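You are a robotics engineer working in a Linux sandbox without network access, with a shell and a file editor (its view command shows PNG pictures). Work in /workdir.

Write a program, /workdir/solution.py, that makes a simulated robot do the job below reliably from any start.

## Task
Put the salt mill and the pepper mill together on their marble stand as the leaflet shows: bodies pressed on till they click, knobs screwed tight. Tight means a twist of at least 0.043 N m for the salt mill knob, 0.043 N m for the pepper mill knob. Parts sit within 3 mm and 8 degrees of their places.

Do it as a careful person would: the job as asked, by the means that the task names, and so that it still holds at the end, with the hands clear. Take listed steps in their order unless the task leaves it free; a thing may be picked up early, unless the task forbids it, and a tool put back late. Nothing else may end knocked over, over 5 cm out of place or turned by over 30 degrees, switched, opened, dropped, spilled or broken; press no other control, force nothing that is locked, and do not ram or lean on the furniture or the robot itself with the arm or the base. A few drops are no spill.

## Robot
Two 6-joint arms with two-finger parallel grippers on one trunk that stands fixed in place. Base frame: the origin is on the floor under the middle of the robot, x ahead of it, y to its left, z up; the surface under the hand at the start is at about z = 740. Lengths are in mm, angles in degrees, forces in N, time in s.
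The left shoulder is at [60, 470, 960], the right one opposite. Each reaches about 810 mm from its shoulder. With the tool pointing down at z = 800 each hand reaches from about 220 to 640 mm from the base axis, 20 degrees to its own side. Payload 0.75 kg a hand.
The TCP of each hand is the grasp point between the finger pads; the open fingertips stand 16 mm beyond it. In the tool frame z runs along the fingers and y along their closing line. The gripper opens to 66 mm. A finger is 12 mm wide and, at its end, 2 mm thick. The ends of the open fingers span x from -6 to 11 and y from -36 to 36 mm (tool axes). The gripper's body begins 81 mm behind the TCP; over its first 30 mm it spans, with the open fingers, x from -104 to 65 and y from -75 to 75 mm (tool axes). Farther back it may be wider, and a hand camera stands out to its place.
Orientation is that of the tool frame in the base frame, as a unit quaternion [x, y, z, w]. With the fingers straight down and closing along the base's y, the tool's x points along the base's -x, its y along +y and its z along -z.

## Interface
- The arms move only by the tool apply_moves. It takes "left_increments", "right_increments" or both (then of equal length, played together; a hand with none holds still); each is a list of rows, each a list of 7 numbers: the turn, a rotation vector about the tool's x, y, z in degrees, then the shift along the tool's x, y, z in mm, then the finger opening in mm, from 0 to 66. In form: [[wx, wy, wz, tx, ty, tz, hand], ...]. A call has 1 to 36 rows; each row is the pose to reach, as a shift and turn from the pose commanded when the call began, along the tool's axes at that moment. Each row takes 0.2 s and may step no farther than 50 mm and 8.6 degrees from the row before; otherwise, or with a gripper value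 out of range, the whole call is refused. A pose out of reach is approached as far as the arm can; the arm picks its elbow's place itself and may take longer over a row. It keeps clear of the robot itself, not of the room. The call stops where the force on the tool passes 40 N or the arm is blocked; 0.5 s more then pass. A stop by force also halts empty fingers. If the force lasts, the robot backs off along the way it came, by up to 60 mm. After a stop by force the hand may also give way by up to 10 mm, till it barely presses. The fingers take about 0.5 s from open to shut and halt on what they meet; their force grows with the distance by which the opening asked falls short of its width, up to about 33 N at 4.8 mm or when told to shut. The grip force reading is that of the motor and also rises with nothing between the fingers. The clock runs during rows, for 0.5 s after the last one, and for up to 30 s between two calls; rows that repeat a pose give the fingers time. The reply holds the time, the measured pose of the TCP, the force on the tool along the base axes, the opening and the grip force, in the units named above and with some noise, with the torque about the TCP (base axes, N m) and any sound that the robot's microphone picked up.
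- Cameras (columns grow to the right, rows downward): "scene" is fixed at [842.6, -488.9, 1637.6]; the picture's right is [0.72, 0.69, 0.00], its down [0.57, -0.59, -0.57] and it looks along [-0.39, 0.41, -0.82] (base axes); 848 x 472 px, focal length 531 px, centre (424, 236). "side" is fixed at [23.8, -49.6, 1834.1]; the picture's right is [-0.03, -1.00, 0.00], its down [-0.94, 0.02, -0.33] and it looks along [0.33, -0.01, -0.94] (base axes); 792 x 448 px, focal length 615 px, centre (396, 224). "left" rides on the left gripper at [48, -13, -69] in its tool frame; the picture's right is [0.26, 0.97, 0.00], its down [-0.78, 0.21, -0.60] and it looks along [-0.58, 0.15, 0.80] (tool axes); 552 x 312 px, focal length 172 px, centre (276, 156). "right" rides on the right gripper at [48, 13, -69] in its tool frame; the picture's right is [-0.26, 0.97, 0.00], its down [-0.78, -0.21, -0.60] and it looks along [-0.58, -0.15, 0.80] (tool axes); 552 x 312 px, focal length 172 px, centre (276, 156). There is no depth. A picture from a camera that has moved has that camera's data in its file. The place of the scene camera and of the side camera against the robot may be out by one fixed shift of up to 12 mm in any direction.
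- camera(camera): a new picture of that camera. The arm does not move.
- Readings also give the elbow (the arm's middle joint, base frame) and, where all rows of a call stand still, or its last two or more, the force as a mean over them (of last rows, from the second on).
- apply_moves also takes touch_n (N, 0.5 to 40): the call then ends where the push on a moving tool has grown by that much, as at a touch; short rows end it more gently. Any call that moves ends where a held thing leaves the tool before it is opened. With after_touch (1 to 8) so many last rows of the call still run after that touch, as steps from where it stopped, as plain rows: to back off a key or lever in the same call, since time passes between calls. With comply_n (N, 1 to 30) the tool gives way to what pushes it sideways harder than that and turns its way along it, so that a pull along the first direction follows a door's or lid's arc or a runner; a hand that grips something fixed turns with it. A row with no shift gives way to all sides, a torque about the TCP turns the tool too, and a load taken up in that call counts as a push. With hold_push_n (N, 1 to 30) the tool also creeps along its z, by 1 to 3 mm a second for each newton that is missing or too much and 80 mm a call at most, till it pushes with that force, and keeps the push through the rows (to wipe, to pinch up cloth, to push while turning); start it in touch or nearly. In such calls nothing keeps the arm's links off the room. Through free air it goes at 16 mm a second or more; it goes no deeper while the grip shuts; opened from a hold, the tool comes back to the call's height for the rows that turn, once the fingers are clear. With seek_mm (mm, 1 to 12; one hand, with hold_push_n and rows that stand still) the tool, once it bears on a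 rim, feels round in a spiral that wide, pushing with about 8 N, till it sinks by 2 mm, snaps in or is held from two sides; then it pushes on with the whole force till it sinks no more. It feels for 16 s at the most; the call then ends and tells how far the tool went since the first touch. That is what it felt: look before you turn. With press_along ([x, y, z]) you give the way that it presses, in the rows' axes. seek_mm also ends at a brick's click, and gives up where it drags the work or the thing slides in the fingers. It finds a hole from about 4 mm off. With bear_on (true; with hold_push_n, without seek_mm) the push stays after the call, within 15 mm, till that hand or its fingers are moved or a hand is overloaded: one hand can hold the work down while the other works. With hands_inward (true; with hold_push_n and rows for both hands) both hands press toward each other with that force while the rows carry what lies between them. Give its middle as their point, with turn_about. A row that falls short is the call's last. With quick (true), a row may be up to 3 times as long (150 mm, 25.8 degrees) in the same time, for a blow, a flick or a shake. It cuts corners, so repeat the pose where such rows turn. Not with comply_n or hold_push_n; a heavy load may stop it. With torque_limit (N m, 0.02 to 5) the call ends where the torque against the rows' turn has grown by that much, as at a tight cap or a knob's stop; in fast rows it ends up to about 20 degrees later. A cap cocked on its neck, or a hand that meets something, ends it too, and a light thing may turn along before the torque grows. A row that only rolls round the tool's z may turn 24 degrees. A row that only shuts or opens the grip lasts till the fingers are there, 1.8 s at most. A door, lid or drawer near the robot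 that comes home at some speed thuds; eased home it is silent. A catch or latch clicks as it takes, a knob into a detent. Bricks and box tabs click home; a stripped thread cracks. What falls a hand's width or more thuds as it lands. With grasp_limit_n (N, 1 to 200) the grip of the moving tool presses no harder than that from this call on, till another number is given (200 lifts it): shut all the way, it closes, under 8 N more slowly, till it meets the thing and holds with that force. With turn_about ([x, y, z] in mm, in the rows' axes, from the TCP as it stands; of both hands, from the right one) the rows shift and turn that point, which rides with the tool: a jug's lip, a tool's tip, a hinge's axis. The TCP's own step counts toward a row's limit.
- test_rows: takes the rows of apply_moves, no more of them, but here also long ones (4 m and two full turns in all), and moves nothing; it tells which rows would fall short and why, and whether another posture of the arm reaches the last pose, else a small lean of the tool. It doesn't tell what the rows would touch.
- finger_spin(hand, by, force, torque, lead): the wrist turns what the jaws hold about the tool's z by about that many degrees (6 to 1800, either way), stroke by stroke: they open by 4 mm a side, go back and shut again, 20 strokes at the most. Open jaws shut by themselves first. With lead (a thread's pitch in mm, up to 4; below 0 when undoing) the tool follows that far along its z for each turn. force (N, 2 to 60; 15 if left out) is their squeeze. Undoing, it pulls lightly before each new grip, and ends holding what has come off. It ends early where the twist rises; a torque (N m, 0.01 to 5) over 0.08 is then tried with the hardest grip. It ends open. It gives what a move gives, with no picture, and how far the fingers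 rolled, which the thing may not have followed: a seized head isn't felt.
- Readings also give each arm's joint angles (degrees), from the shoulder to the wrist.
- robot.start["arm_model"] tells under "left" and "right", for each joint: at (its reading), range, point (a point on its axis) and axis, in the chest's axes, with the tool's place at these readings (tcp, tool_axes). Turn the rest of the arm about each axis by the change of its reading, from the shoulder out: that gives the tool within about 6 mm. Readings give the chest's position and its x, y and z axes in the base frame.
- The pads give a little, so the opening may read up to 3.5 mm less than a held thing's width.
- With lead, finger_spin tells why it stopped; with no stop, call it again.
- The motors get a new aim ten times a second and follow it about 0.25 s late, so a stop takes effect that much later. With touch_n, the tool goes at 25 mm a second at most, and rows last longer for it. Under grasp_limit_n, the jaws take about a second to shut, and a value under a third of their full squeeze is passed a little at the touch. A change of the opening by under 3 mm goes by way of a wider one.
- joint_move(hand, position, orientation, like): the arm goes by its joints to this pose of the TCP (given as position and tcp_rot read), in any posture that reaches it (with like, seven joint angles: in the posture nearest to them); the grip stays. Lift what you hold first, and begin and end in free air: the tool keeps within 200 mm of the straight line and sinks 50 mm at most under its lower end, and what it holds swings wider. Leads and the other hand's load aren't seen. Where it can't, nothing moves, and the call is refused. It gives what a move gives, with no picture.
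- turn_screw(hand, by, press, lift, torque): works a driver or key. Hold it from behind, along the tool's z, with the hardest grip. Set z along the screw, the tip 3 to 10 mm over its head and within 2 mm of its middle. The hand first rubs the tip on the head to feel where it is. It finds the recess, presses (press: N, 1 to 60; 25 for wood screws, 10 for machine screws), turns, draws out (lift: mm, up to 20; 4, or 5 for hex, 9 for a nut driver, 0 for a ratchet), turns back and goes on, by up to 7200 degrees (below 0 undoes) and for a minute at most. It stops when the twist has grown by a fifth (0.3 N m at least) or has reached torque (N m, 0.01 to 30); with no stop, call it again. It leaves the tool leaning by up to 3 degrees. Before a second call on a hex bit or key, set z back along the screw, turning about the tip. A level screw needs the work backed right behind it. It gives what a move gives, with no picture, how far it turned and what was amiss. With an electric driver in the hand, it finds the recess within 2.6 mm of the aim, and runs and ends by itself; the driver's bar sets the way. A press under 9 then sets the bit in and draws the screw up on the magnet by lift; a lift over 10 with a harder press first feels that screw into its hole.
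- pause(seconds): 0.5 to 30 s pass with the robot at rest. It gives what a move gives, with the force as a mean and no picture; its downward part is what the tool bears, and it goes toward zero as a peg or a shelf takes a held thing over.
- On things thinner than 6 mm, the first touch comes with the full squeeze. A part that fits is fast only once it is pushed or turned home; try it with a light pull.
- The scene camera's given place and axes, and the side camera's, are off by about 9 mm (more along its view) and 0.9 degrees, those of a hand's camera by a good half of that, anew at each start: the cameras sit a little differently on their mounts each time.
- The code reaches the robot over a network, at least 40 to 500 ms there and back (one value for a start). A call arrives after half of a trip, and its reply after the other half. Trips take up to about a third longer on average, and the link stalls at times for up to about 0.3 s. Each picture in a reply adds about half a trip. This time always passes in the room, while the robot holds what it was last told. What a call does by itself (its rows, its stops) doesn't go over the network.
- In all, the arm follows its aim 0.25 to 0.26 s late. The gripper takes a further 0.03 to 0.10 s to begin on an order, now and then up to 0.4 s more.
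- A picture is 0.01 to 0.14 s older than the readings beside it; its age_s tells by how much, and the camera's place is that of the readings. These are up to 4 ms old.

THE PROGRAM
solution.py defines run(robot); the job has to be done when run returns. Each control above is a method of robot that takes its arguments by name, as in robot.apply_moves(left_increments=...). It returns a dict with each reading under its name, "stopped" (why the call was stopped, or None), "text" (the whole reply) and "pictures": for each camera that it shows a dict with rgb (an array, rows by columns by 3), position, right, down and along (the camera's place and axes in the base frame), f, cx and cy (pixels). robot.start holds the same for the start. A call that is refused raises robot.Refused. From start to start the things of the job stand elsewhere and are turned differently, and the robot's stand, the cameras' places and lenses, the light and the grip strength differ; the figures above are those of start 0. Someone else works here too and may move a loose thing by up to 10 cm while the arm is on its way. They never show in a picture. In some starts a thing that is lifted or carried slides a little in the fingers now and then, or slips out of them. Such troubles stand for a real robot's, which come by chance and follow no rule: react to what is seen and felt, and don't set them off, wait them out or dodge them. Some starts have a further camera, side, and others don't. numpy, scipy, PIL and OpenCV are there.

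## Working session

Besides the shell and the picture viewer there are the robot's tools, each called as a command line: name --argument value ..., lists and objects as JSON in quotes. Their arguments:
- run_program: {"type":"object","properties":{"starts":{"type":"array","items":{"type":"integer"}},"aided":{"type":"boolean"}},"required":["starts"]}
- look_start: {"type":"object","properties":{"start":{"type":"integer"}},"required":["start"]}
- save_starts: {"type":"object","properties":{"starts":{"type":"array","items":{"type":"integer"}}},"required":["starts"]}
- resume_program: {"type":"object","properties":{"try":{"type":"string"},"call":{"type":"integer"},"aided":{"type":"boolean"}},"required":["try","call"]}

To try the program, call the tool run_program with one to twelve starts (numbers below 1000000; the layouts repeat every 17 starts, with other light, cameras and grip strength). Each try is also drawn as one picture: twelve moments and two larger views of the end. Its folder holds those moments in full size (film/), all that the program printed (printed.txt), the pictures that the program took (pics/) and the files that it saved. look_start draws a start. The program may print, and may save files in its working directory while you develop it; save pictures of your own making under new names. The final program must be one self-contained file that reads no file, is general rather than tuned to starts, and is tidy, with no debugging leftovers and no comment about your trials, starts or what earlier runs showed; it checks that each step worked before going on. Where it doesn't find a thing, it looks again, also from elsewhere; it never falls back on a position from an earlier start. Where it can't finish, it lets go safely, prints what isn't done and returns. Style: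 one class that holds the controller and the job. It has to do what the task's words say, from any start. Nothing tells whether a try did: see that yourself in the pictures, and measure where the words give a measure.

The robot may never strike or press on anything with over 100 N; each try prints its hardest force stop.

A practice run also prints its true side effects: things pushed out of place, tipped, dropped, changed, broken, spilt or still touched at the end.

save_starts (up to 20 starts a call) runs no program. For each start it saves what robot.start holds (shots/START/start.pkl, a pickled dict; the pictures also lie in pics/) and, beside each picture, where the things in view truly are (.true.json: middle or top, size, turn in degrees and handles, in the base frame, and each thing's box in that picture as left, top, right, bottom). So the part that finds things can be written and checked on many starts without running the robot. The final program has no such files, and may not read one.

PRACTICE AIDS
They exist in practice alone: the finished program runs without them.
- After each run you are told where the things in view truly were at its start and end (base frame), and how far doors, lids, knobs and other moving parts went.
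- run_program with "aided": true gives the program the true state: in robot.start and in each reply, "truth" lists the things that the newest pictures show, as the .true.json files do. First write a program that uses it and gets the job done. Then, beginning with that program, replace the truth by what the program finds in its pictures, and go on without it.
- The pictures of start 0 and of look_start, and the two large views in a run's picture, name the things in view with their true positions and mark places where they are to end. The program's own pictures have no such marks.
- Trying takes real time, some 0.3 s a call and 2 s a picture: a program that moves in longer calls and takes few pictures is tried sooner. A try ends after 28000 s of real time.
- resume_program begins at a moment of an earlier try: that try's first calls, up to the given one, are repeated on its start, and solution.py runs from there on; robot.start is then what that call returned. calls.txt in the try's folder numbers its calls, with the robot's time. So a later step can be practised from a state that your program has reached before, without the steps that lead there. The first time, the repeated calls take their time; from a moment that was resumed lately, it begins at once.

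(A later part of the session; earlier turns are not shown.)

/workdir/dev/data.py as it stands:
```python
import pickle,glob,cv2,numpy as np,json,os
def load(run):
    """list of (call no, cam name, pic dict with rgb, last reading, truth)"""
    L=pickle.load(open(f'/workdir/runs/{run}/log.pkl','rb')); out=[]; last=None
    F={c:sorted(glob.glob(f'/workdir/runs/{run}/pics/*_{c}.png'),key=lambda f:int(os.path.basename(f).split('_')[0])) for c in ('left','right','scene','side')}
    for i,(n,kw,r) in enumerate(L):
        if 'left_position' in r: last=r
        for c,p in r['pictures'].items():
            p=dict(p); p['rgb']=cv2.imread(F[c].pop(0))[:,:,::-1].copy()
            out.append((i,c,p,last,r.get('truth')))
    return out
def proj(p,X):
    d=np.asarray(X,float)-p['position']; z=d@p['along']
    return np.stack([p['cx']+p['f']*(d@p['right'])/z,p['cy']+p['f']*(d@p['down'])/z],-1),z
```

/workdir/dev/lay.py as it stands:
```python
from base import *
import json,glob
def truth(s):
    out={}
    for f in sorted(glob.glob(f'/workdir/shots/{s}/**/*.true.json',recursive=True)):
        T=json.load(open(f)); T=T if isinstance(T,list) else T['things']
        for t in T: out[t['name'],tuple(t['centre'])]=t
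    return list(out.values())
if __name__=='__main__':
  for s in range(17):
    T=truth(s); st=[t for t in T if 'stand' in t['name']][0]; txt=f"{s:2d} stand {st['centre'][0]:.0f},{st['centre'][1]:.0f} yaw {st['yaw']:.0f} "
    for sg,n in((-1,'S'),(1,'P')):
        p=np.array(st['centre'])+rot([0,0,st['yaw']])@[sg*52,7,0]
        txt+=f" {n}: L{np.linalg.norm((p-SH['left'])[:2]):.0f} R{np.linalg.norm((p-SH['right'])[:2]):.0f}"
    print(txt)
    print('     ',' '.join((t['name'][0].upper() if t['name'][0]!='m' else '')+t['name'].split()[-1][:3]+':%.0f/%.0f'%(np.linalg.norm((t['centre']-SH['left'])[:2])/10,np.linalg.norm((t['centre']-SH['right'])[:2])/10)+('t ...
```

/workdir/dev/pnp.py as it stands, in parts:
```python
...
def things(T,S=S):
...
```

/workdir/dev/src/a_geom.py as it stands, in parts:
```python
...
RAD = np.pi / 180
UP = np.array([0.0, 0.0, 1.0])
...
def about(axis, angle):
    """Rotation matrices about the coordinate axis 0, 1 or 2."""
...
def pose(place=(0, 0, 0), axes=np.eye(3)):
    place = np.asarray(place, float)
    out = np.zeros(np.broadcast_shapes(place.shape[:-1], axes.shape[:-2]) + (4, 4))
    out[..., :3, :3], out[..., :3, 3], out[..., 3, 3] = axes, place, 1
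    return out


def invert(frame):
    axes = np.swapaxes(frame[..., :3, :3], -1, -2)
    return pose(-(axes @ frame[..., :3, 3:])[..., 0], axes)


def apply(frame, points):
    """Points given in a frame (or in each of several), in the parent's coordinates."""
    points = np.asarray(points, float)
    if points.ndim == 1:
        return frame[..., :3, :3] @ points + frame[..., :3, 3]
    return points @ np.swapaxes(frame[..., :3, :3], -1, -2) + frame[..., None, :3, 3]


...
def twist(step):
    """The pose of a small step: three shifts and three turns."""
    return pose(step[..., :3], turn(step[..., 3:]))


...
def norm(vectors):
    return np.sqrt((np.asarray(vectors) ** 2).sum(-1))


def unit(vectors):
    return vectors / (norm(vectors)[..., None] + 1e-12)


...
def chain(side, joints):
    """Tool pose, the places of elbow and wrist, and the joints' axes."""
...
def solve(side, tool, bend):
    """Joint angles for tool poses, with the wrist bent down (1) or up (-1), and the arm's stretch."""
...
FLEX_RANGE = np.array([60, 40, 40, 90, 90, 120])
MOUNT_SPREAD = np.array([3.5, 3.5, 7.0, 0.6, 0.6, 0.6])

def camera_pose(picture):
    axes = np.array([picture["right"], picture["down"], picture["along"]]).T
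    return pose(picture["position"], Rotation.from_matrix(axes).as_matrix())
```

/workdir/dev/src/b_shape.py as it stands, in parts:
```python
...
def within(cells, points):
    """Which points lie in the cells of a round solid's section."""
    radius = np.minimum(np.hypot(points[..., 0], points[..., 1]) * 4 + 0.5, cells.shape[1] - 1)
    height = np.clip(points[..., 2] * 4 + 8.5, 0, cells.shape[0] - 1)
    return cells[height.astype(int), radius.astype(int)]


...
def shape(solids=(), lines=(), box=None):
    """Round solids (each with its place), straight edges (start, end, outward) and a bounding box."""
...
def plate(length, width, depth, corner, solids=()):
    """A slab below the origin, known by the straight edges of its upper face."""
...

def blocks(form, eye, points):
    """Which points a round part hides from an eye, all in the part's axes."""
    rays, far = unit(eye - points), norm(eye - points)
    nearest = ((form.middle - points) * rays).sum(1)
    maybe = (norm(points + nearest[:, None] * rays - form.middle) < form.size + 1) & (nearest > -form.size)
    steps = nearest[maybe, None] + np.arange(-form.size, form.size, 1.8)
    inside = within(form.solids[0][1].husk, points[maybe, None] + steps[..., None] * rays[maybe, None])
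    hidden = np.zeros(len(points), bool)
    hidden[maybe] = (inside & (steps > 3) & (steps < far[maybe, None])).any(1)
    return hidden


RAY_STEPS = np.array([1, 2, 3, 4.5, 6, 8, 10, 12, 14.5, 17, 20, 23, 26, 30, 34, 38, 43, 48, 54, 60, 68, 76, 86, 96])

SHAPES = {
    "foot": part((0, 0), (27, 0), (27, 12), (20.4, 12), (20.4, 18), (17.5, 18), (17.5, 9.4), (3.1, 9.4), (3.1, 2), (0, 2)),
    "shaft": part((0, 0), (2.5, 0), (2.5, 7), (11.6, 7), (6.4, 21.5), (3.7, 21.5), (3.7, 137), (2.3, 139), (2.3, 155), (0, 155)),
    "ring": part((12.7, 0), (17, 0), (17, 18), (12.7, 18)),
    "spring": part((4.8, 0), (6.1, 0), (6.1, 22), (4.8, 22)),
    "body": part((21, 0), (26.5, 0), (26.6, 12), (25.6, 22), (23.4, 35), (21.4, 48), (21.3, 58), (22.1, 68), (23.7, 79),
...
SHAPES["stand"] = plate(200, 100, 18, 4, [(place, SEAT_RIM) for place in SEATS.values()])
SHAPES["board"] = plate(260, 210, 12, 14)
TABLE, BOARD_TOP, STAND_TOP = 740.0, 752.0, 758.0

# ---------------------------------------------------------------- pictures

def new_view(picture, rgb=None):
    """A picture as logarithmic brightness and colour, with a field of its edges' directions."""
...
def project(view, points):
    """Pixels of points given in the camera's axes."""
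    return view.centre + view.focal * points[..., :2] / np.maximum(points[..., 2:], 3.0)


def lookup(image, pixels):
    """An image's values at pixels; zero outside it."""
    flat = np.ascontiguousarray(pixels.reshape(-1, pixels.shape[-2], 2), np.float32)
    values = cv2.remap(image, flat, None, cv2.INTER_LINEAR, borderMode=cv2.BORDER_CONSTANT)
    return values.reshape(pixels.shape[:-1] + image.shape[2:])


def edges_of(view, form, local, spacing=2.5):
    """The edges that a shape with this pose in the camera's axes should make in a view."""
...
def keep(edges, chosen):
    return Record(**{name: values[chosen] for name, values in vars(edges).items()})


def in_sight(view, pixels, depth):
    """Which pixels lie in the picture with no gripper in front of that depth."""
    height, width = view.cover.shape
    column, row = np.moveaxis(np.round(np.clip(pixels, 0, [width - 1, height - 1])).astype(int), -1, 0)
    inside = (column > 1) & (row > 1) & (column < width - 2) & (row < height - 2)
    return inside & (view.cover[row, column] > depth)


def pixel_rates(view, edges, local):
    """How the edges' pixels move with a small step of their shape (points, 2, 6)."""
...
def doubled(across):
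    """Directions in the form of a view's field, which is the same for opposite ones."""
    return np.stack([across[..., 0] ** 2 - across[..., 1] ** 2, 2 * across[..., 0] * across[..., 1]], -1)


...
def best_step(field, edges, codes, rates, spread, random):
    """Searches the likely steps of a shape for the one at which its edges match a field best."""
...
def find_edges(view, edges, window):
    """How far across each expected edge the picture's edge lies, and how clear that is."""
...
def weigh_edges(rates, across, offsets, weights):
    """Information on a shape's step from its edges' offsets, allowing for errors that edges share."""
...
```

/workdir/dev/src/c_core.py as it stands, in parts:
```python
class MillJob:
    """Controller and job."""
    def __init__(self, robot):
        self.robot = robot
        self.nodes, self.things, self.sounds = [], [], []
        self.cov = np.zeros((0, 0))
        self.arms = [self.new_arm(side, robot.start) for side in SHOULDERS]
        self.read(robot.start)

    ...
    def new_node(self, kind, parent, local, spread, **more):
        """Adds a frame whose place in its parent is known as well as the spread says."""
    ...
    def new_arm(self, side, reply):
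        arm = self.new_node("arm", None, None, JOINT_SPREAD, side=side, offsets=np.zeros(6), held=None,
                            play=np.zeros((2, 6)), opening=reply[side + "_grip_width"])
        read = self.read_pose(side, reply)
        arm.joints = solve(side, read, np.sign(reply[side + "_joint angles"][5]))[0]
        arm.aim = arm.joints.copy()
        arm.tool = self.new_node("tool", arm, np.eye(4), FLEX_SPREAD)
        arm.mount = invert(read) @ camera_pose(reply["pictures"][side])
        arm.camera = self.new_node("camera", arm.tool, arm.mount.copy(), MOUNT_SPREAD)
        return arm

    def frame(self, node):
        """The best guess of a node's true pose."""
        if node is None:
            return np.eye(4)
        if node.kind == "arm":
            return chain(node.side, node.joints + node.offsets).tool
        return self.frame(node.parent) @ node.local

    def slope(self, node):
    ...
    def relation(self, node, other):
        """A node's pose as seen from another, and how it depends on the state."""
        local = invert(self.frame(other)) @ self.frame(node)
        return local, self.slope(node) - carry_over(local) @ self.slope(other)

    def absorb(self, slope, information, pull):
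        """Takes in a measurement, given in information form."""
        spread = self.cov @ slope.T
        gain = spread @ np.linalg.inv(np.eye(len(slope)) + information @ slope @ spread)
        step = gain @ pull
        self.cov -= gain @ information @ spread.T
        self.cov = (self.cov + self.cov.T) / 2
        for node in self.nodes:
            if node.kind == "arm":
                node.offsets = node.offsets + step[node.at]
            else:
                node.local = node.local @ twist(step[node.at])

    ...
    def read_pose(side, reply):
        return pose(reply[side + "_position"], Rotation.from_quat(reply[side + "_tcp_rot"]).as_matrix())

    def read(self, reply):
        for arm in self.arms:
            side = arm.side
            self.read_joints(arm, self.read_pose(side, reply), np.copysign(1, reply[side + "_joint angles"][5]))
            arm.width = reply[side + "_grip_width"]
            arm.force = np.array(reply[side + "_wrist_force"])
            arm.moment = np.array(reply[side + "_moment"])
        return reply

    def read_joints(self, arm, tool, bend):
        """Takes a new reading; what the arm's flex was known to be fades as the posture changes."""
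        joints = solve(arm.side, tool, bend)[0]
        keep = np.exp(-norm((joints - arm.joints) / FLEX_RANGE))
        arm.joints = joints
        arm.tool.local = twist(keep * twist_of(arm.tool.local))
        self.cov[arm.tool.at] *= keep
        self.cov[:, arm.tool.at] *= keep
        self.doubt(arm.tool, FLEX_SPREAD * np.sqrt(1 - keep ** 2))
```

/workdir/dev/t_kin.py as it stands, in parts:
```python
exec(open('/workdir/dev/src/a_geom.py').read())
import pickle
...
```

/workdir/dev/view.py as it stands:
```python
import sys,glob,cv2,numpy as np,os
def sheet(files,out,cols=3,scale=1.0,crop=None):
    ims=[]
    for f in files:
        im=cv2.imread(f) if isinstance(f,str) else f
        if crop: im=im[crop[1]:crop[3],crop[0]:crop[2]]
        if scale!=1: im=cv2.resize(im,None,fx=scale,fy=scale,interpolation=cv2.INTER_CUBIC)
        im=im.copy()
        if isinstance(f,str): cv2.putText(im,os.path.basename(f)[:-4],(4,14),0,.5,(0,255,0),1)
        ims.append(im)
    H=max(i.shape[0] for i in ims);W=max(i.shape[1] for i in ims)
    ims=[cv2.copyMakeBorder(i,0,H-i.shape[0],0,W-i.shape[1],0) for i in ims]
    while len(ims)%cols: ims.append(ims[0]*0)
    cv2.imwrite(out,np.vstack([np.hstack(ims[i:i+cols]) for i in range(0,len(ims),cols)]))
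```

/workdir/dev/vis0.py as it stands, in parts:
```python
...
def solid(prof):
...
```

```bash
cd /workdir/dev/src && python - <<'EOF'
s=open('b_shape.py').read()
i=s.index('def blocks'); j=s.index('RAY_STEPS = ')
s=s[:i]+'''def blocks(solid, eye, points):
    """Which points a round solid hides from an eye, all in the solid's axes."""
    rays, far = unit(eye - points), norm(eye - points)
    middle, size = UP * solid.height / 2, np.hypot(solid.radius, solid.height / 2) + 1
    nearest = ((middle - points) * rays).sum(1)
    hidden = (norm(points + nearest[:, None] * rays - middle) < size) & (nearest > -size)
    if hidden.any():
        steps = nearest[hidden, None] + np.arange(-size, size, 1.8)
        inside = within(solid.husk, points[hidden, None] + steps[..., None] * rays[hidden, None])
        hidden[hidden] = (inside & (steps > 3) & (steps < far[hidden, None])).any(1)
    return hidden


def loft(*levels):
    """Corners of a convex piece of the gripper, from rectangles (z, x from, x to, y from, y to)."""
    return np.array([(x, y, z) for z, *spans in levels for x in spans[:2] for y in spans[2:]], float)


def both_fingers(points, opening):
    """Points of the finger on the +y side, measured from its tip's inner face, for both fingers."""
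    return [(points + [0, opening / 2, 0]) * [1, sign, 1] for sign in (1, -1)]


def finger_shape(opening):
    ends = both_fingers(FINGER_EDGES[:, :2], opening)
    return shape(lines=[np.concatenate([end, FINGER_EDGES[:, 2:] * [1, sign, 1]], 1)
                        for end, sign in zip(ends, (1, -1))])


FINGER_EDGES = np.array([[(9.99, 2.48, 14.59), (16.6, 15.91, -17.55), (1, 1, 0.5)],
                         [(8.0, 0.01, 15.64), (0.0, 0.04, 15.47), (0, -1, 1)],
                         [(-1.08, 0.43, 11.7), (-20.68, 5.79, -41.38), (-1, -1, 0.3)]])
FINGER = [loft((15.6, -0.5, 10, 0, 2.3), (-38, -20, 21, 5.4, 24)),
          loft((-38, -20, 21, 5.4, 24), (-48, -24, 30, 6.3, 25)),
          loft((-48, -24, 30, 6.3, 25), (-58, -24, 28, 7.3, 26)),
          loft((-58, -24, 22, 7.3, 26), (-72, -22, 22, 8, 27))]
PALM = [loft((-72, -20, 27, -76, 76), (-97, -20, 27, -76, 76)),
        loft((-84, -37, 10, -22, 22), (-130, -65, 30, -30, 30)),
        loft((-88, -106, -65, -24, 24), (-132, -115, -65, -24, 24)),
        loft((-62, 40, 65, -26, 26), (-94, 30, 65, -26, 26)),
        loft((-130, -34, 34, -34, 34), (-225, -34, 34, -34, 34))]
'''+s[j:]
open('b_shape.py','w').write(s)
s=open('c_core.py').read()
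s=s.replace('''        if node is None:
            return np.eye(4)
        if node.kind == "arm":
            return chain(node.side, node.joints + node.offsets).tool
        return self.frame(node.parent) @ node.local
''','''        return np.eye(4) if node is None else self.frame(node.parent) @ node.local
''')
s=s.replace('''                node.offsets = node.offsets + step[node.at]
''','''                node.offsets = node.offsets + step[node.at]
                node.local = chain(node.side, node.joints + node.offsets).tool
''')
s=s.replace('''        arm.joints = joints
''','''        arm.joints, arm.local = joints, chain(arm.side, joints + arm.offsets).tool
''')
s=s.replace('''    def read_joints(self, arm, tool, bend):
        """Takes a new reading; what the arm's flex was known to be fades as the posture changes."""
        joints = solve(arm.side, tool, bend)[0]
''','''    def read_joints(self, arm, joints):
        """Takes a new reading; what the arm's flex was known to be fades as the posture changes."""
''')
s=s.replace('''            self.read_joints(arm, self.read_pose(side, reply), np.copysign(1, reply[side + "_joint angles"][5]))
''','''            bend = np.copysign(1, reply[side + "_joint angles"][5])
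            self.read_joints(arm, solve(side, self.read_pose(side, reply), bend)[0])
''')
s=s.replace('''        self.cov = np.zeros((0, 0))
''','''        self.cov = np.zeros((0, 0))
        self.random = np.random.default_rng(0)
''')
open('c_core.py','w').write(s)
s=open('a_geom.py').read()
s=s.replace("MOUNT_SPREAD = np.array([3.5, 3.5, 7.0, 0.6, 0.6, 0.6])","MOUNT_SPREAD = np.array([3.2, 3.2, 7.5, 0.45, 0.45, 0.45])")
open('a_geom.py','w').write(s)
EOF
cat > e_see.py <<'EOF'
    # ------------------------------------------------------------ seeing

    def picture(self, arm):
        picture = self.robot.camera(camera=arm.side)["pictures"][arm.side]
        read = camera_pose(picture) @ invert(arm.mount)
        self.read_joints(arm, solve(arm.side, read, np.sign(arm.joints[4]))[0])
        view = new_view(picture)
        view.arm, view.joints, view.width = arm, arm.joints, arm.width
        self.cover(view, self.arms)
        return view

    def cover(self, view, arms):
        """Notes where grippers stand in a picture, and how far off."""
        view.camera = self.frame(view.arm.camera)
        view.cover[:] = np.inf
        for arm in arms:
            own = arm is view.arm
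            pieces = [finger for piece in FINGER for finger in both_fingers(piece, view.width if own else arm.width)]
            for piece in pieces + ([] if own else PALM):
                points = apply(invert(view.camera) @ self.frame(arm.tool), piece)
                if points[:, 2].min() > 5 or own:
                    hull = cv2.convexHull(np.round(project(view, points) * 4).astype(np.int32))
                    layer = cv2.fillConvexPoly(np.zeros(view.cover.shape, np.uint8), hull, 1, shift=2)
                    layer = cv2.polylines(layer, [hull], True, 1, 4, shift=2) > 0
                    view.cover[layer] = np.minimum(view.cover[layer], 0 if own else points[:, 2].mean())

    def visible(self, view, form, local, but=None):
        """The edges of a shape that no gripper and no known thing hides."""
        edges = edges_of(view, form, local)
        depth = apply(local, form.middle)[2] if form.box is None else edges.points[:, 2]
        edges = keep(edges, in_sight(view, edges.pixels, depth) & (edges.points[:, 2] > 20))
        back, sight = invert(self.frame(view.arm.camera)), apply(local, form.middle)
        for other in self.things:
            if other is not but and other.form.solids and len(edges.own):
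                place = back @ self.frame(other)
                middle = apply(place, other.form.middle)
                apart = np.arccos(np.clip(unit(middle) @ unit(sight), -1, 1))
                if apart < 1.3 * (other.form.size / norm(middle) + form.size / norm(sight)):
                    eye, points = invert(place)[:3, 3], apply(invert(place), edges.points)
                    hidden = [blocks(solid, eye - at, points - at) for at, solid in other.form.solids]
                    edges = keep(edges, ~np.any(hidden, 0))
        return edges

    def track(self, view, node, form=None, steps=None, least=0.3):
        """Fits a node's edges to a picture and, if they match, takes that in.

        With steps, an image in which the shape is brighter than its ground, the first search uses that.
        Gives the match, from 0 to 1, or None if too little of the node is in sight.
        """
        form = form or node.form
        local, slope = self.relation(node, view.arm.camera)
        middle = apply(local, form.middle)
        if middle[2] < 30 or np.any(np.abs(middle[:2]) > middle[2] * view.centre / view.focal + 2 * form.size):
            return None
        edges = self.visible(view, form, local, node)
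        if len(edges.own) < 10:
            return None
        spread = slope @ self.cov @ slope.T
        if steps is None:
            field, codes = view.field, doubled(edges.across)
        else:
            field = np.dstack([cv2.Sobel(steps, cv2.CV_32F, 1, 0), cv2.Sobel(steps, cv2.CV_32F, 0, 1)])
            codes = -edges.across
        field = field * (view.cover > middle[2])[..., None]
        step = best_step(field, edges, codes, pixel_rates(view, edges, local), spread, self.random)
        for window in (2.5, 1.5):
            edges = self.visible(view, form, local @ twist(step), node)
            if len(edges.own) < 10:
                return None
            rates = (edges.across[..., None] * pixel_rates(view, edges, local @ twist(step))).sum(1)
            offsets, weights = find_edges(view, edges, window)
            offsets += rates @ step
            for width in (0.6 * window, 0.4 * window, 0.4 * window):
                trust = weights / (1 + ((offsets - rates @ step) / width) ** 2) ** 2
                information, pull = weigh_edges(rates, edges.across, offsets, trust)
                step = spread @ np.linalg.solve(np.eye(6) + information @ spread, pull)
        match = trust.mean()
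        if match > least:
            self.absorb(slope, information, pull)
        return match

    # ------------------------------------------------------------ calibrating

    def new_thing(self, kind, frame, spread, mill=None):
        thing = self.new_node(kind, None, frame, spread, form=SHAPES[kind], mill=mill)
        self.things.append(thing)
        return thing

    def all_of(self, kind):
        return [thing for thing in self.things if thing.kind == kind]

    def revisit(self, views):
        """Goes through earlier pictures, each with its arm as it was then."""
        now = [arm.joints for arm in self.arms]
        for view in views:
            self.read_joints(view.arm, view.joints)
            yield view
            view.camera = self.frame(view.arm.camera)
        for arm, joints in zip(self.arms, now):
            self.read_joints(arm, joints)

    def find_fingers(self, arm, views):
        """Places a camera on its hand by the fingers, which stay dark where the rest changes."""
        view = new_view({"f": views[0].focal, "cx": views[0].centre[0] + 0.5, "cy": views[0].centre[1] + 0.5},
                        np.sort([view.rgb for view in views], 0)[-3:].mean(0))
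        view.arm, view.noise = arm, views[0].noise
        if (self.track(view, arm.tool, finger_shape(views[0].width), -view.image[..., 0], 0.5) or 0) < 0.5:
            raise Unfinished(f"the {arm.side} camera does not show its fingers as expected")

    def on_plane(self, view, height, step):
        """Where a level grid over the work area lies in a picture, and which of its points are seen."""
        x, y = np.meshgrid(*(np.arange(low, high, step) for low, high in AREA), indexing="ij")
        points = apply(invert(view.camera), np.c_[x.ravel(), y.ravel(), np.full(x.size, height)]).reshape(*x.shape, 3)
        pixels = project(view, points)
        return pixels, in_sight(view, pixels, points[..., 2]) & (points[..., 2] > 20) & (norm(points) < 520)

    def find_boards(self, views):
        """The two boards are the large patches that are redder than the table and as bright."""
        votes, counts = 0, 0.5
        for view in views:
            pixels, seen = self.on_plane(view, BOARD_TOP, 4)
            light, red = np.moveaxis(lookup(view.image, pixels)[..., :2], -1, 0)
            bright = seen & (light > np.percentile(light[seen], 75) - 0.45)
            view.wood = np.clip(view.image[..., 1] - np.percentile(red[bright], 15), 0.04, 0.16)
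            votes, counts = votes + (bright & (lookup(view.wood, pixels) > 0.1)), counts + seen
        wood = cv2.morphologyEx((votes / counts > 0.4).astype(np.uint8), cv2.MORPH_OPEN, np.ones((7, 7)))
        for contour in cv2.findContours(wood, cv2.RETR_EXTERNAL, cv2.CHAIN_APPROX_NONE)[0]:
            corners = cv2.boxPoints(cv2.minAreaRect(contour))[:, ::-1] * 4 + AREA[:, 0]
            short, long = sorted(np.diff(corners[:3], axis=0), key=norm)
            if abs(norm(long) - 260) < 55 and abs(norm(short) - 210) < 55:
                frame = pose([*corners.mean(0), BOARD_TOP], about(2, np.arctan2(long[1], long[0]) / RAD))
                self.new_thing("board", frame, [15, 15, 0.2, 0.1, 0.1, 6])

    def calibrate(self, views):
        """Learns the arms' and cameras' errors from the fingers and the boards."""
        for arm in self.arms:
            self.find_fingers(arm, [view for view in views if view.arm is arm])
        for view in self.revisit(views):
            self.cover(view, [view.arm])
        self.find_boards(views)
        if not self.all_of("board"):
            raise Unfinished("the boards are not in sight")
        pairs = [(view, board) for view in views for board in self.all_of("board")]
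        pairs.sort(key=lambda pair: -len(self.visible(pair[0], pair[1].form, invert(pair[0].camera) @ pair[1].local).own))
        for _ in range(2):
            for view, (_, board) in zip(self.revisit([view for view, _ in pairs]), pairs):
                self.track(view, board, steps=view.wood, least=0.35)

EOF
cat >> b_shape.py <<'EOF'

AREA = np.array([[200, 760], [-660, 660]])


class Unfinished(Exception):
    """A step of the job could not be done."""

EOF
cd ..; cat > off.py <<'EOF'
import glob,pickle,sys,time
exec(compile(''.join(open(f).read() for f in sorted(glob.glob('/workdir/dev/src/*.py'))),'mill','exec'))
from data import load
from view import sheet
import lay
np.set_printoptions(precision=2,suppress=True,linewidth=200)
RUNS={s:f'028_start{s+17}' if s<9 else f'029_start{s+17}' for s in range(17)}
class Fake:
    def camera(s,camera): return {'pictures':{camera:s.p}}
def setup(run,cls=None):
    D=load(run); r=Fake(); r.start=dict(D[0][3]); r.start['pictures']={c:p for i,c,p,l,T in D if i==0}
    j=(cls or MillJob)(r); views=[]; TT={}
    for i,c,p,l,T in D:
        for t in T or []: TT[t['name'],tuple(t['centre'])]=t
        if i==0 or l[c+'_grip_width']<60: continue
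        j.read(l); r.p=p; views.append(j.picture(j.arms[c=='right']))
    j.truth=list(TT.values()); return j,views
def draw(j,v,things=None,scale=1.5,cam=None):
    im=cv2.resize((255*(v.rgb[:,:,::-1]/255.)**.7).astype(np.uint8),None,fx=scale,fy=scale,interpolation=cv2.INTER_CUBIC)
    for t in things or j.things:
        loc=invert(v.camera if cam is None else cam)@j.frame(t)
        if apply(loc,t.form.middle)[2]<20: continue
        e=edges_of(v,t.form,loc); e=keep(e,in_sight(v,e.pixels,apply(loc,t.form.middle)[2])) if cam is None else j.visible(v,t.form,loc,t)
        for u in e.pixels: cv2.circle(im,tuple(np.round(((u+.5)*scale-.5)*8).astype(int)),6,(0,255,0),-1,cv2.LINE_AA,3)
    return im
EOF
cat > t4.py <<'EOF'
from off import *
class J(MillJob):
    def track(s,v,n,*a,**k):
        m=MillJob.track(s,v,n,*a,**k)
        if m is not None: s.ms.append(m)
        return m
for s in map(int,sys.argv[1:]):
    j,V=setup(RUNS[s],J); j.ms=[]; t=time.time(); j.calibrate(V)
    print(s,'%.1fs'%(time.time()-t),[b.local[:2,3].round(0).tolist() for b in j.all_of('board')],np.percentile(j.ms[2:],[10,50]),j.ms[0].round(2),j.ms[1].round(2),j.arms[0].offsets,j.arms[1].offsets)
sheet([draw(j,v,scale=1) for v in V[:9]],'/workdir/v/a.png',3)
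EOF
python t4.py 0 1 2 3 4 5 6 7 8 9 10 11 12 13 14 15 16
```

```text
0 1.0s [[451.0, 223.0], [424.0, -324.0]] [0.12 0.41] 0.86 0.95 [ 0.26  0.71  0.96 -1.07  0.31  2.29] [-0.39 -1.22  3.8  -1.65 -0.44  1.93]
1 0.9s [[422.0, 258.0], [431.0, -278.0]] [0.13 0.39] 0.83 0.97 [-2.71 -1.85  3.73 -1.15 -2.98 -0.07] [-1.08 -0.14  2.42 -0.98 -0.83 -2.78]
2 1.0s [[415.0, -306.0], [431.0, 214.0]] [0.03 0.41] 0.95 0.96 [-0.45  1.18 -0.02  1.97 -0.91 -4.1 ] [ 1.61 -2.24  4.67  0.48 -1.2   2.23]
3 0.7s [[459.0, 206.0], [435.0, -317.0]] [0.08 0.42] 0.95 0.92 [-1.23  1.75 -1.42 -0.07 -0.65 -0.56] [ 0.11  0.11  1.49  0.69 -2.06 -2.3 ]
4 0.7s [[439.0, -213.0], [427.0, 309.0]] [0.18 0.42] 0.97 0.83 [-3.47 -0.01  1.88  3.92 -2.61 -4.29] [-2.44  0.69  0.3   3.09  0.39  0.64]
5 0.7s [[432.0, -214.0], [419.0, 301.0]] [0.27 0.46] 0.9 0.92 [-1.86 -1.18  3.49 -1.1  -1.44 -1.94] [-1.23  0.18  1.37  3.3  -0.33 -3.42]
6 0.6s [[405.0, 270.0], [407.0, -252.0]] [0.3  0.46] 0.96 0.83 [ 0.11 -0.61  2.46 -1.52 -1.43 -1.59] [-0.06 -0.35  1.91  4.35 -2.36  0.35]
7 0.6s [[433.0, 306.0], [445.0, -208.0]] [0.22 0.47] 0.92 0.96 [-1.4   2.02 -0.81 -1.86 -0.44 -1.8 ] [ 1.78  0.59  0.85 -2.06  0.64 -0.41]
8 0.7s [[416.0, -159.0], [424.0, 382.0]] [0.09 0.38] 0.96 0.85 [ 1.04  3.81 -0.29  2.87 -1.14  0.86] [ 1.4  -0.47  1.84  2.07  0.84  2.12]Traceback (most recent call last):
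  File "/workdir/dev/t4.py", line 8, in <module>
    j,V=setup(RUNS[s],J); j.ms=[]; t=time.time(); j.calibrate(V)
                                                  ~~~~~~~~~~~^^^
  File "mill", line 801, in calibrate
  File "mill", line 772, in find_fingers
off.Unfinished: the left camera does not show its fingers as expected
```

View /workdir/v/a.png

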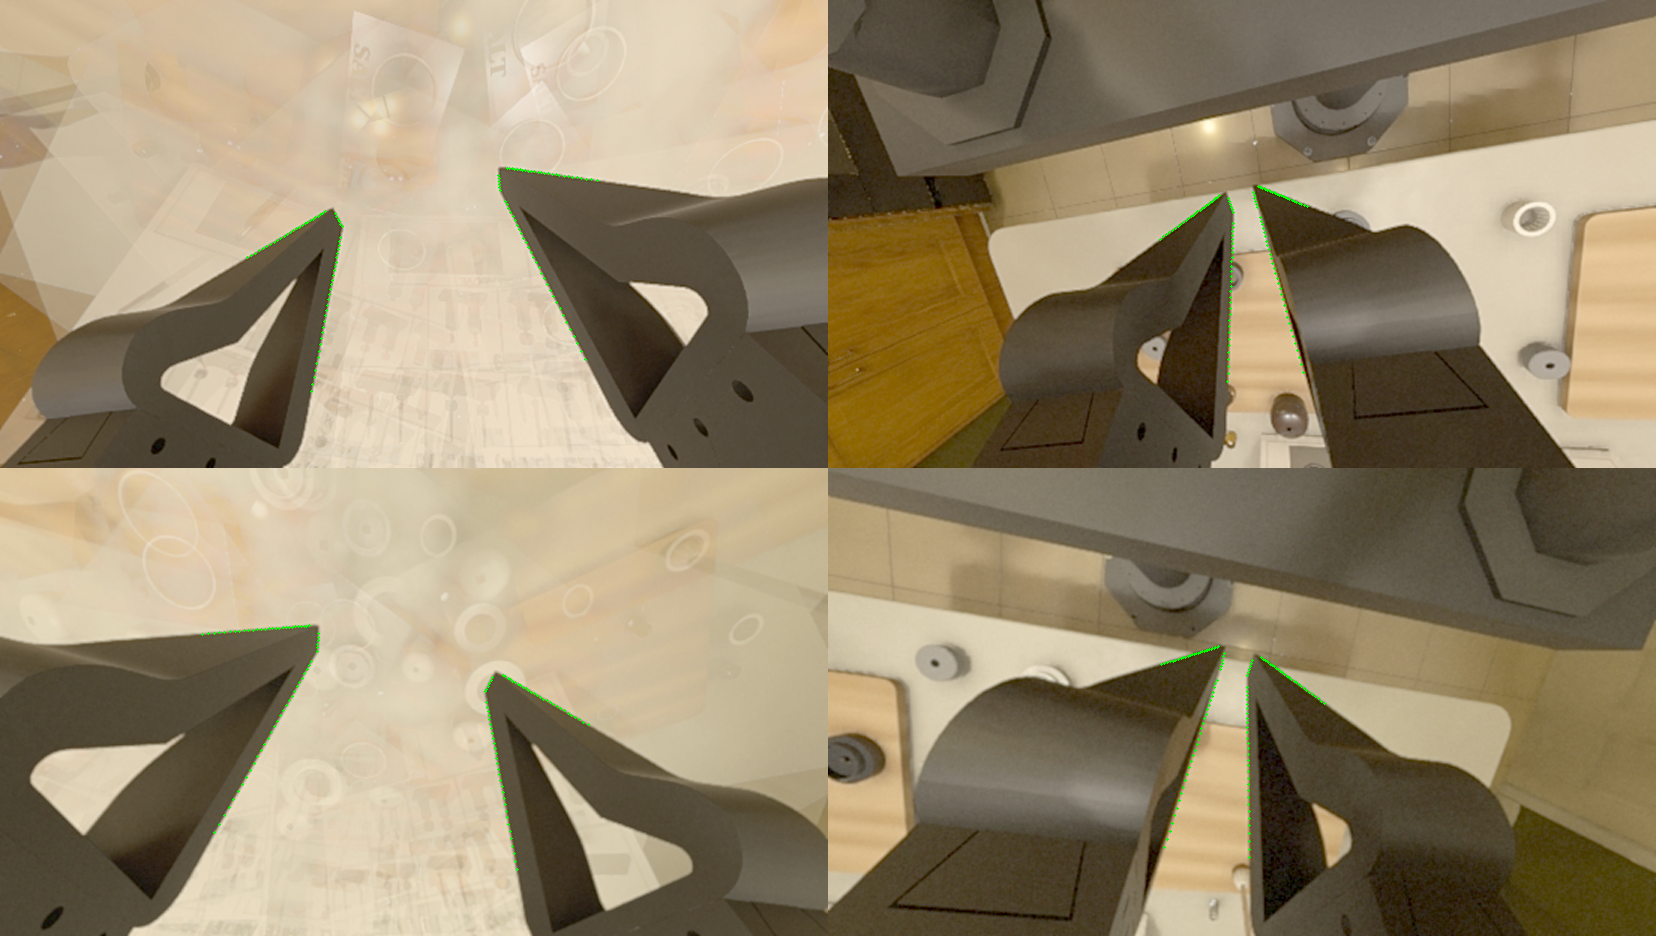

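```bash
cd /workdir/dev; python t4.py 5 && echo ok
```

```text
5 0.9s [[432.0, -214.0], [419.0, 301.0]] [0.27 0.46] 0.9 0.92 [-1.86 -1.18  3.49 -1.1  -1.44 -1.94] [-1.23  0.18  1.37  3.3  -0.33 -3.42]
ok
```

View /workdir/v/a.png

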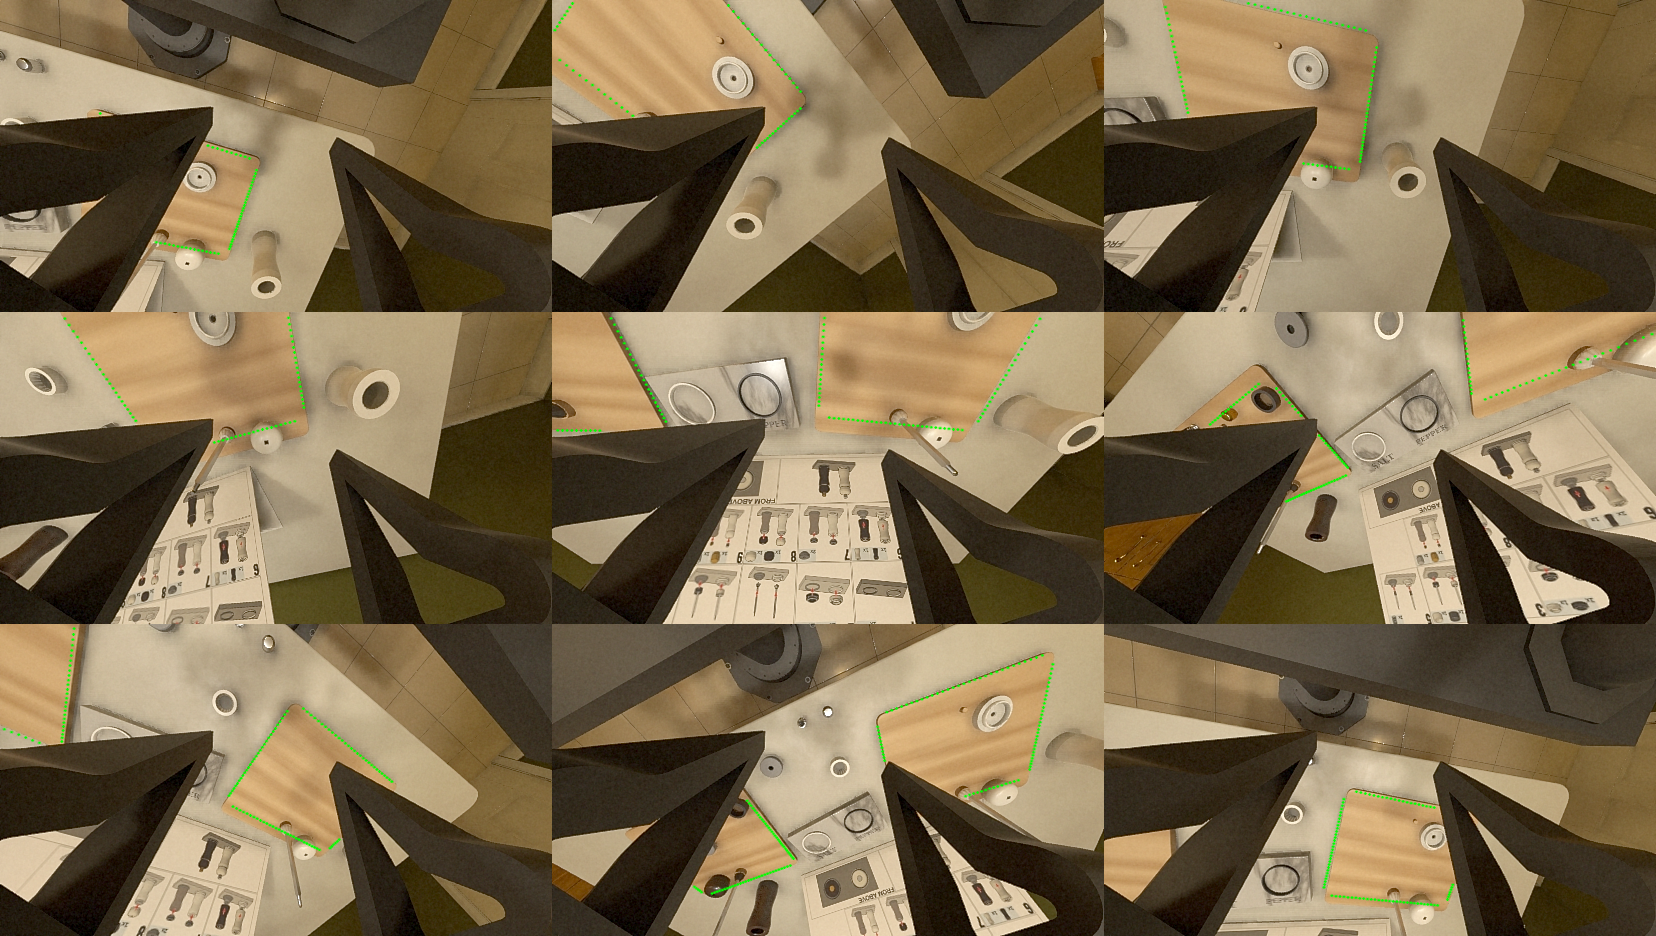

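```bash
cd /workdir/dev; sed -i 's/abs(norm(short) - 210) < 55/abs(norm(short) - 240) < 55/' src/e_see.py; cat > t5.py <<'EOF'
from off import *
import off
class J(MillJob):
    def track(s,v,n,*a,**k):
        m=MillJob.track(s,v,n,*a,**k)
        if m is not None: s.ms.append(m)
        return m
for L,W in [(260,232),(260,236),(260,240),(260,244),(256,240),(264,240),(256,236)]:
  SHAPES['board']=plate(L,W,12,14); r=[]
  for s in (0,3,5,7):
    j,V=setup(RUNS[s],J); j.ms=[]; j.calibrate(V); r.append(np.mean(j.ms[-25:]))
  print(L,W,np.array(r),[b.local[:2,3].round(0).tolist() for b in j.all_of('board')])
EOF
python t5.py; python - <<'EOF'
import sys; sys.path.insert(0,'/workdir/dev')
import pickle,glob
for f in glob.glob('/workdir/runs/0*/log.pkl'):
    for n,kw,r in pickle.load(open(f,'rb')):
        for t in r.get('truth') or []:
            if 'board' in t['name'] or 'leaf' in t['name']:
                k=(t['name'],tuple(t['size']))
                if k not in globals().setdefault('S',set()): S.add(k); print(f[14:25],{a:b for a,b in t.items() if a not in('box','handles')})
EOF
```

```text
260 232 [0.47 0.55 0.51 0.57] [[439.0, 316.0], [436.0, -206.0]]
260 236 [0.56 0.51 0.48 0.51] [[439.0, 317.0], [440.0, -210.0]]
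260 240 [0.51 0.52 0.58 0.53] [[440.0, 322.0], [446.0, -200.0]]
260 244 [0.46 0.49 0.48 0.51] [[441.0, 327.0], [451.0, -199.0]]
256 240 [0.53 0.45 0.42 0.33] [[436.0, 336.0], [451.0, -196.0]]
264 240 [0.57 0.62 0.6  0.57] [[445.0, 317.0], [444.0, -213.0]]
256 236 [0.52 0.36 0.49 0.46] [[441.0, 328.0], [446.0, -190.0]]
023_start0/ {'name': 'mill leaflet', 'centre': [719.0, -69.0, 873.0], 'size': [420.0, 193.0, 265.0], 'yaw': -91.0, 'tilt': 0, 'foot_top_z': [740.0, 1005.0]}
023_start0/ {'name': 'prep board', 'centre': [454.0, 223.0, 751.0], 'size': [270.0, 240.0, 22.0], 'yaw': -90.0, 'tilt': 0, 'foot_top_z': [740.0, 762.0]}
```

```bash
cd /workdir/dev; sed -i 's/plate(260, 210, 12, 14)/plate(270, 240, 12, 14)/' src/b_shape.py; sed -i 's/abs(norm(long) - 260) < 55/abs(norm(long) - 270) < 55/' src/e_see.py; python - <<'EOF'
s=open('t4.py').read()
s=s.replace("j.calibrate(V)\n","\n    try: j.calibrate(V)\n    except Unfinished as e: print(s,e,j.ms); continue\n").replace("t=time.time(); \n","t=time.time()\n")
open('t4.py','w').write(s)
EOF
python t4.py 0 1 2 3 4 5 6 7 8 9 10 11 12 13 14 15 16
```

```text
0 0.8s [[446.0, 222.0], [447.0, -310.0]] [0.52 0.7 ] 0.86 0.95 [-0.24 -0.29  0.41 -0.62  0.92  1.55] [ 0.98  0.23 -0.54 -1.9   1.75  2.98]
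1 0.7s [[454.0, 269.0], [452.0, -264.0]] [0.44 0.66] 0.83 0.97 [ 0.18 -0.31 -0.05 -1.29 -0.19  0.55] [ 0.69  0.15 -0.24 -1.65  0.28 -1.92]
2 0.6s [[445.0, -310.0], [446.0, 221.0]] [0.42 0.62] 0.95 0.96 [-1.4   0.1  -0.07  2.36  1.22 -3.1 ] [ 0.25 -0.47  0.53  0.19  1.17  2.57]
3 0.8s [[453.0, 221.0], [453.0, -311.0]] [0.52 0.71] 0.95 0.92 [-0.43 -0.02 -0.24  0.47 -0.04 -0.15] [-0.08 -0.16  0.18  0.96 -0.73 -2.72]
4 0.7s [[447.0, -217.0], [453.0, 318.0]] [0.56 0.71] 0.97 0.83 [-2.62 -0.13 -0.02  4.81 -0.79 -4.51] [-1.19 -0.13  0.25  2.46  1.77  1.66]
5 0.6s [[449.0, -213.0], [449.0, 312.0]] [0.47 0.7 ] 0.9 0.92 [-0.1   0.19 -0.34 -0.3   0.83 -1.92] [-0.71 -0.19 -0.08  2.36  0.87 -2.71]
6 0.8s [[402.0, 273.0], [403.0, -258.0]] [0.54 0.65] 0.96 0.83 [ 0.47 -0.53  0.61 -0.95  0.04 -1.66] [-0.72 -0.58  0.54  3.75 -1.18  0.36]
7 0.6s [[448.0, 319.0], [447.0, -214.0]] [0.55 0.66] 0.92 0.96 [-0.09 -0.45  0.52 -0.73  0.47  0.69] [ 1.01 -0.08 -0.1  -2.42  1.4   0.15]
8 0.6s [[446.0, -168.0], [450.0, 371.0]] [0.43 0.63] 0.96 0.85 [-2.79  0.05 -0.34  4.37 -1.3  -0.52] [-1.04 -0.25  0.46  2.18  1.76  2.51]
9 the left camera does not show its fingers as expected [np.float64(0.19588435909727128)]
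10 0.8s [[452.0, 224.0], [455.0, -309.0]] [0.41 0.62] 0.96 0.95 [-1.14  0.1  -0.13  3.01  0.02 -0.99] [ 1.34  0.29 -0.58 -1.76 -1.18 -1.71]
11 0.8s [[400.0, -213.0], [402.0, 319.0]] [0.59 0.73] 0.94 0.9 [ 0.75 -0.6   0.33 -3.14  0.19  1.56] [-0.57 -0.22  0.23  2.2   0.65  0.4 ]
12 0.8s [[399.0, -312.0], [394.0, 219.0]] [0.47 0.64] 0.85 0.89 [-1.63  0.28 -0.56  3.14  0.61  0.2 ] [ 0.3  -0.25 -0.02 -0.65  0.82  2.31]
13 0.8s [[453.0, 223.0], [456.0, -309.0]] [0.44 0.62] 0.9 0.97 [-0.74  0.13 -0.28  2.2   0.65 -2.54] [ 0.65 -0.02 -0.33 -0.5  -1.37  0.52]
14 0.8s [[451.0, 366.0], [447.0, -167.0]] [0.43 0.64] 0.86 0.8 [-0.43 -0.35 -0.04 -1.33  0.17 -0.62] [ 0.36 -0.5   1.02 -1.26  0.31 -4.39]
15 0.8s [[452.0, 218.0], [448.0, -314.0]] [0.47 0.62] 0.93 0.68 [-0.29 -0.42  0.37 -1.76 -1.08  2.07] [ 0.36  0.06 -0.17 -1.54  1.19  2.96]
16 the left camera does not show its fingers as expected [np.float64(0.21900658270361098)]
```

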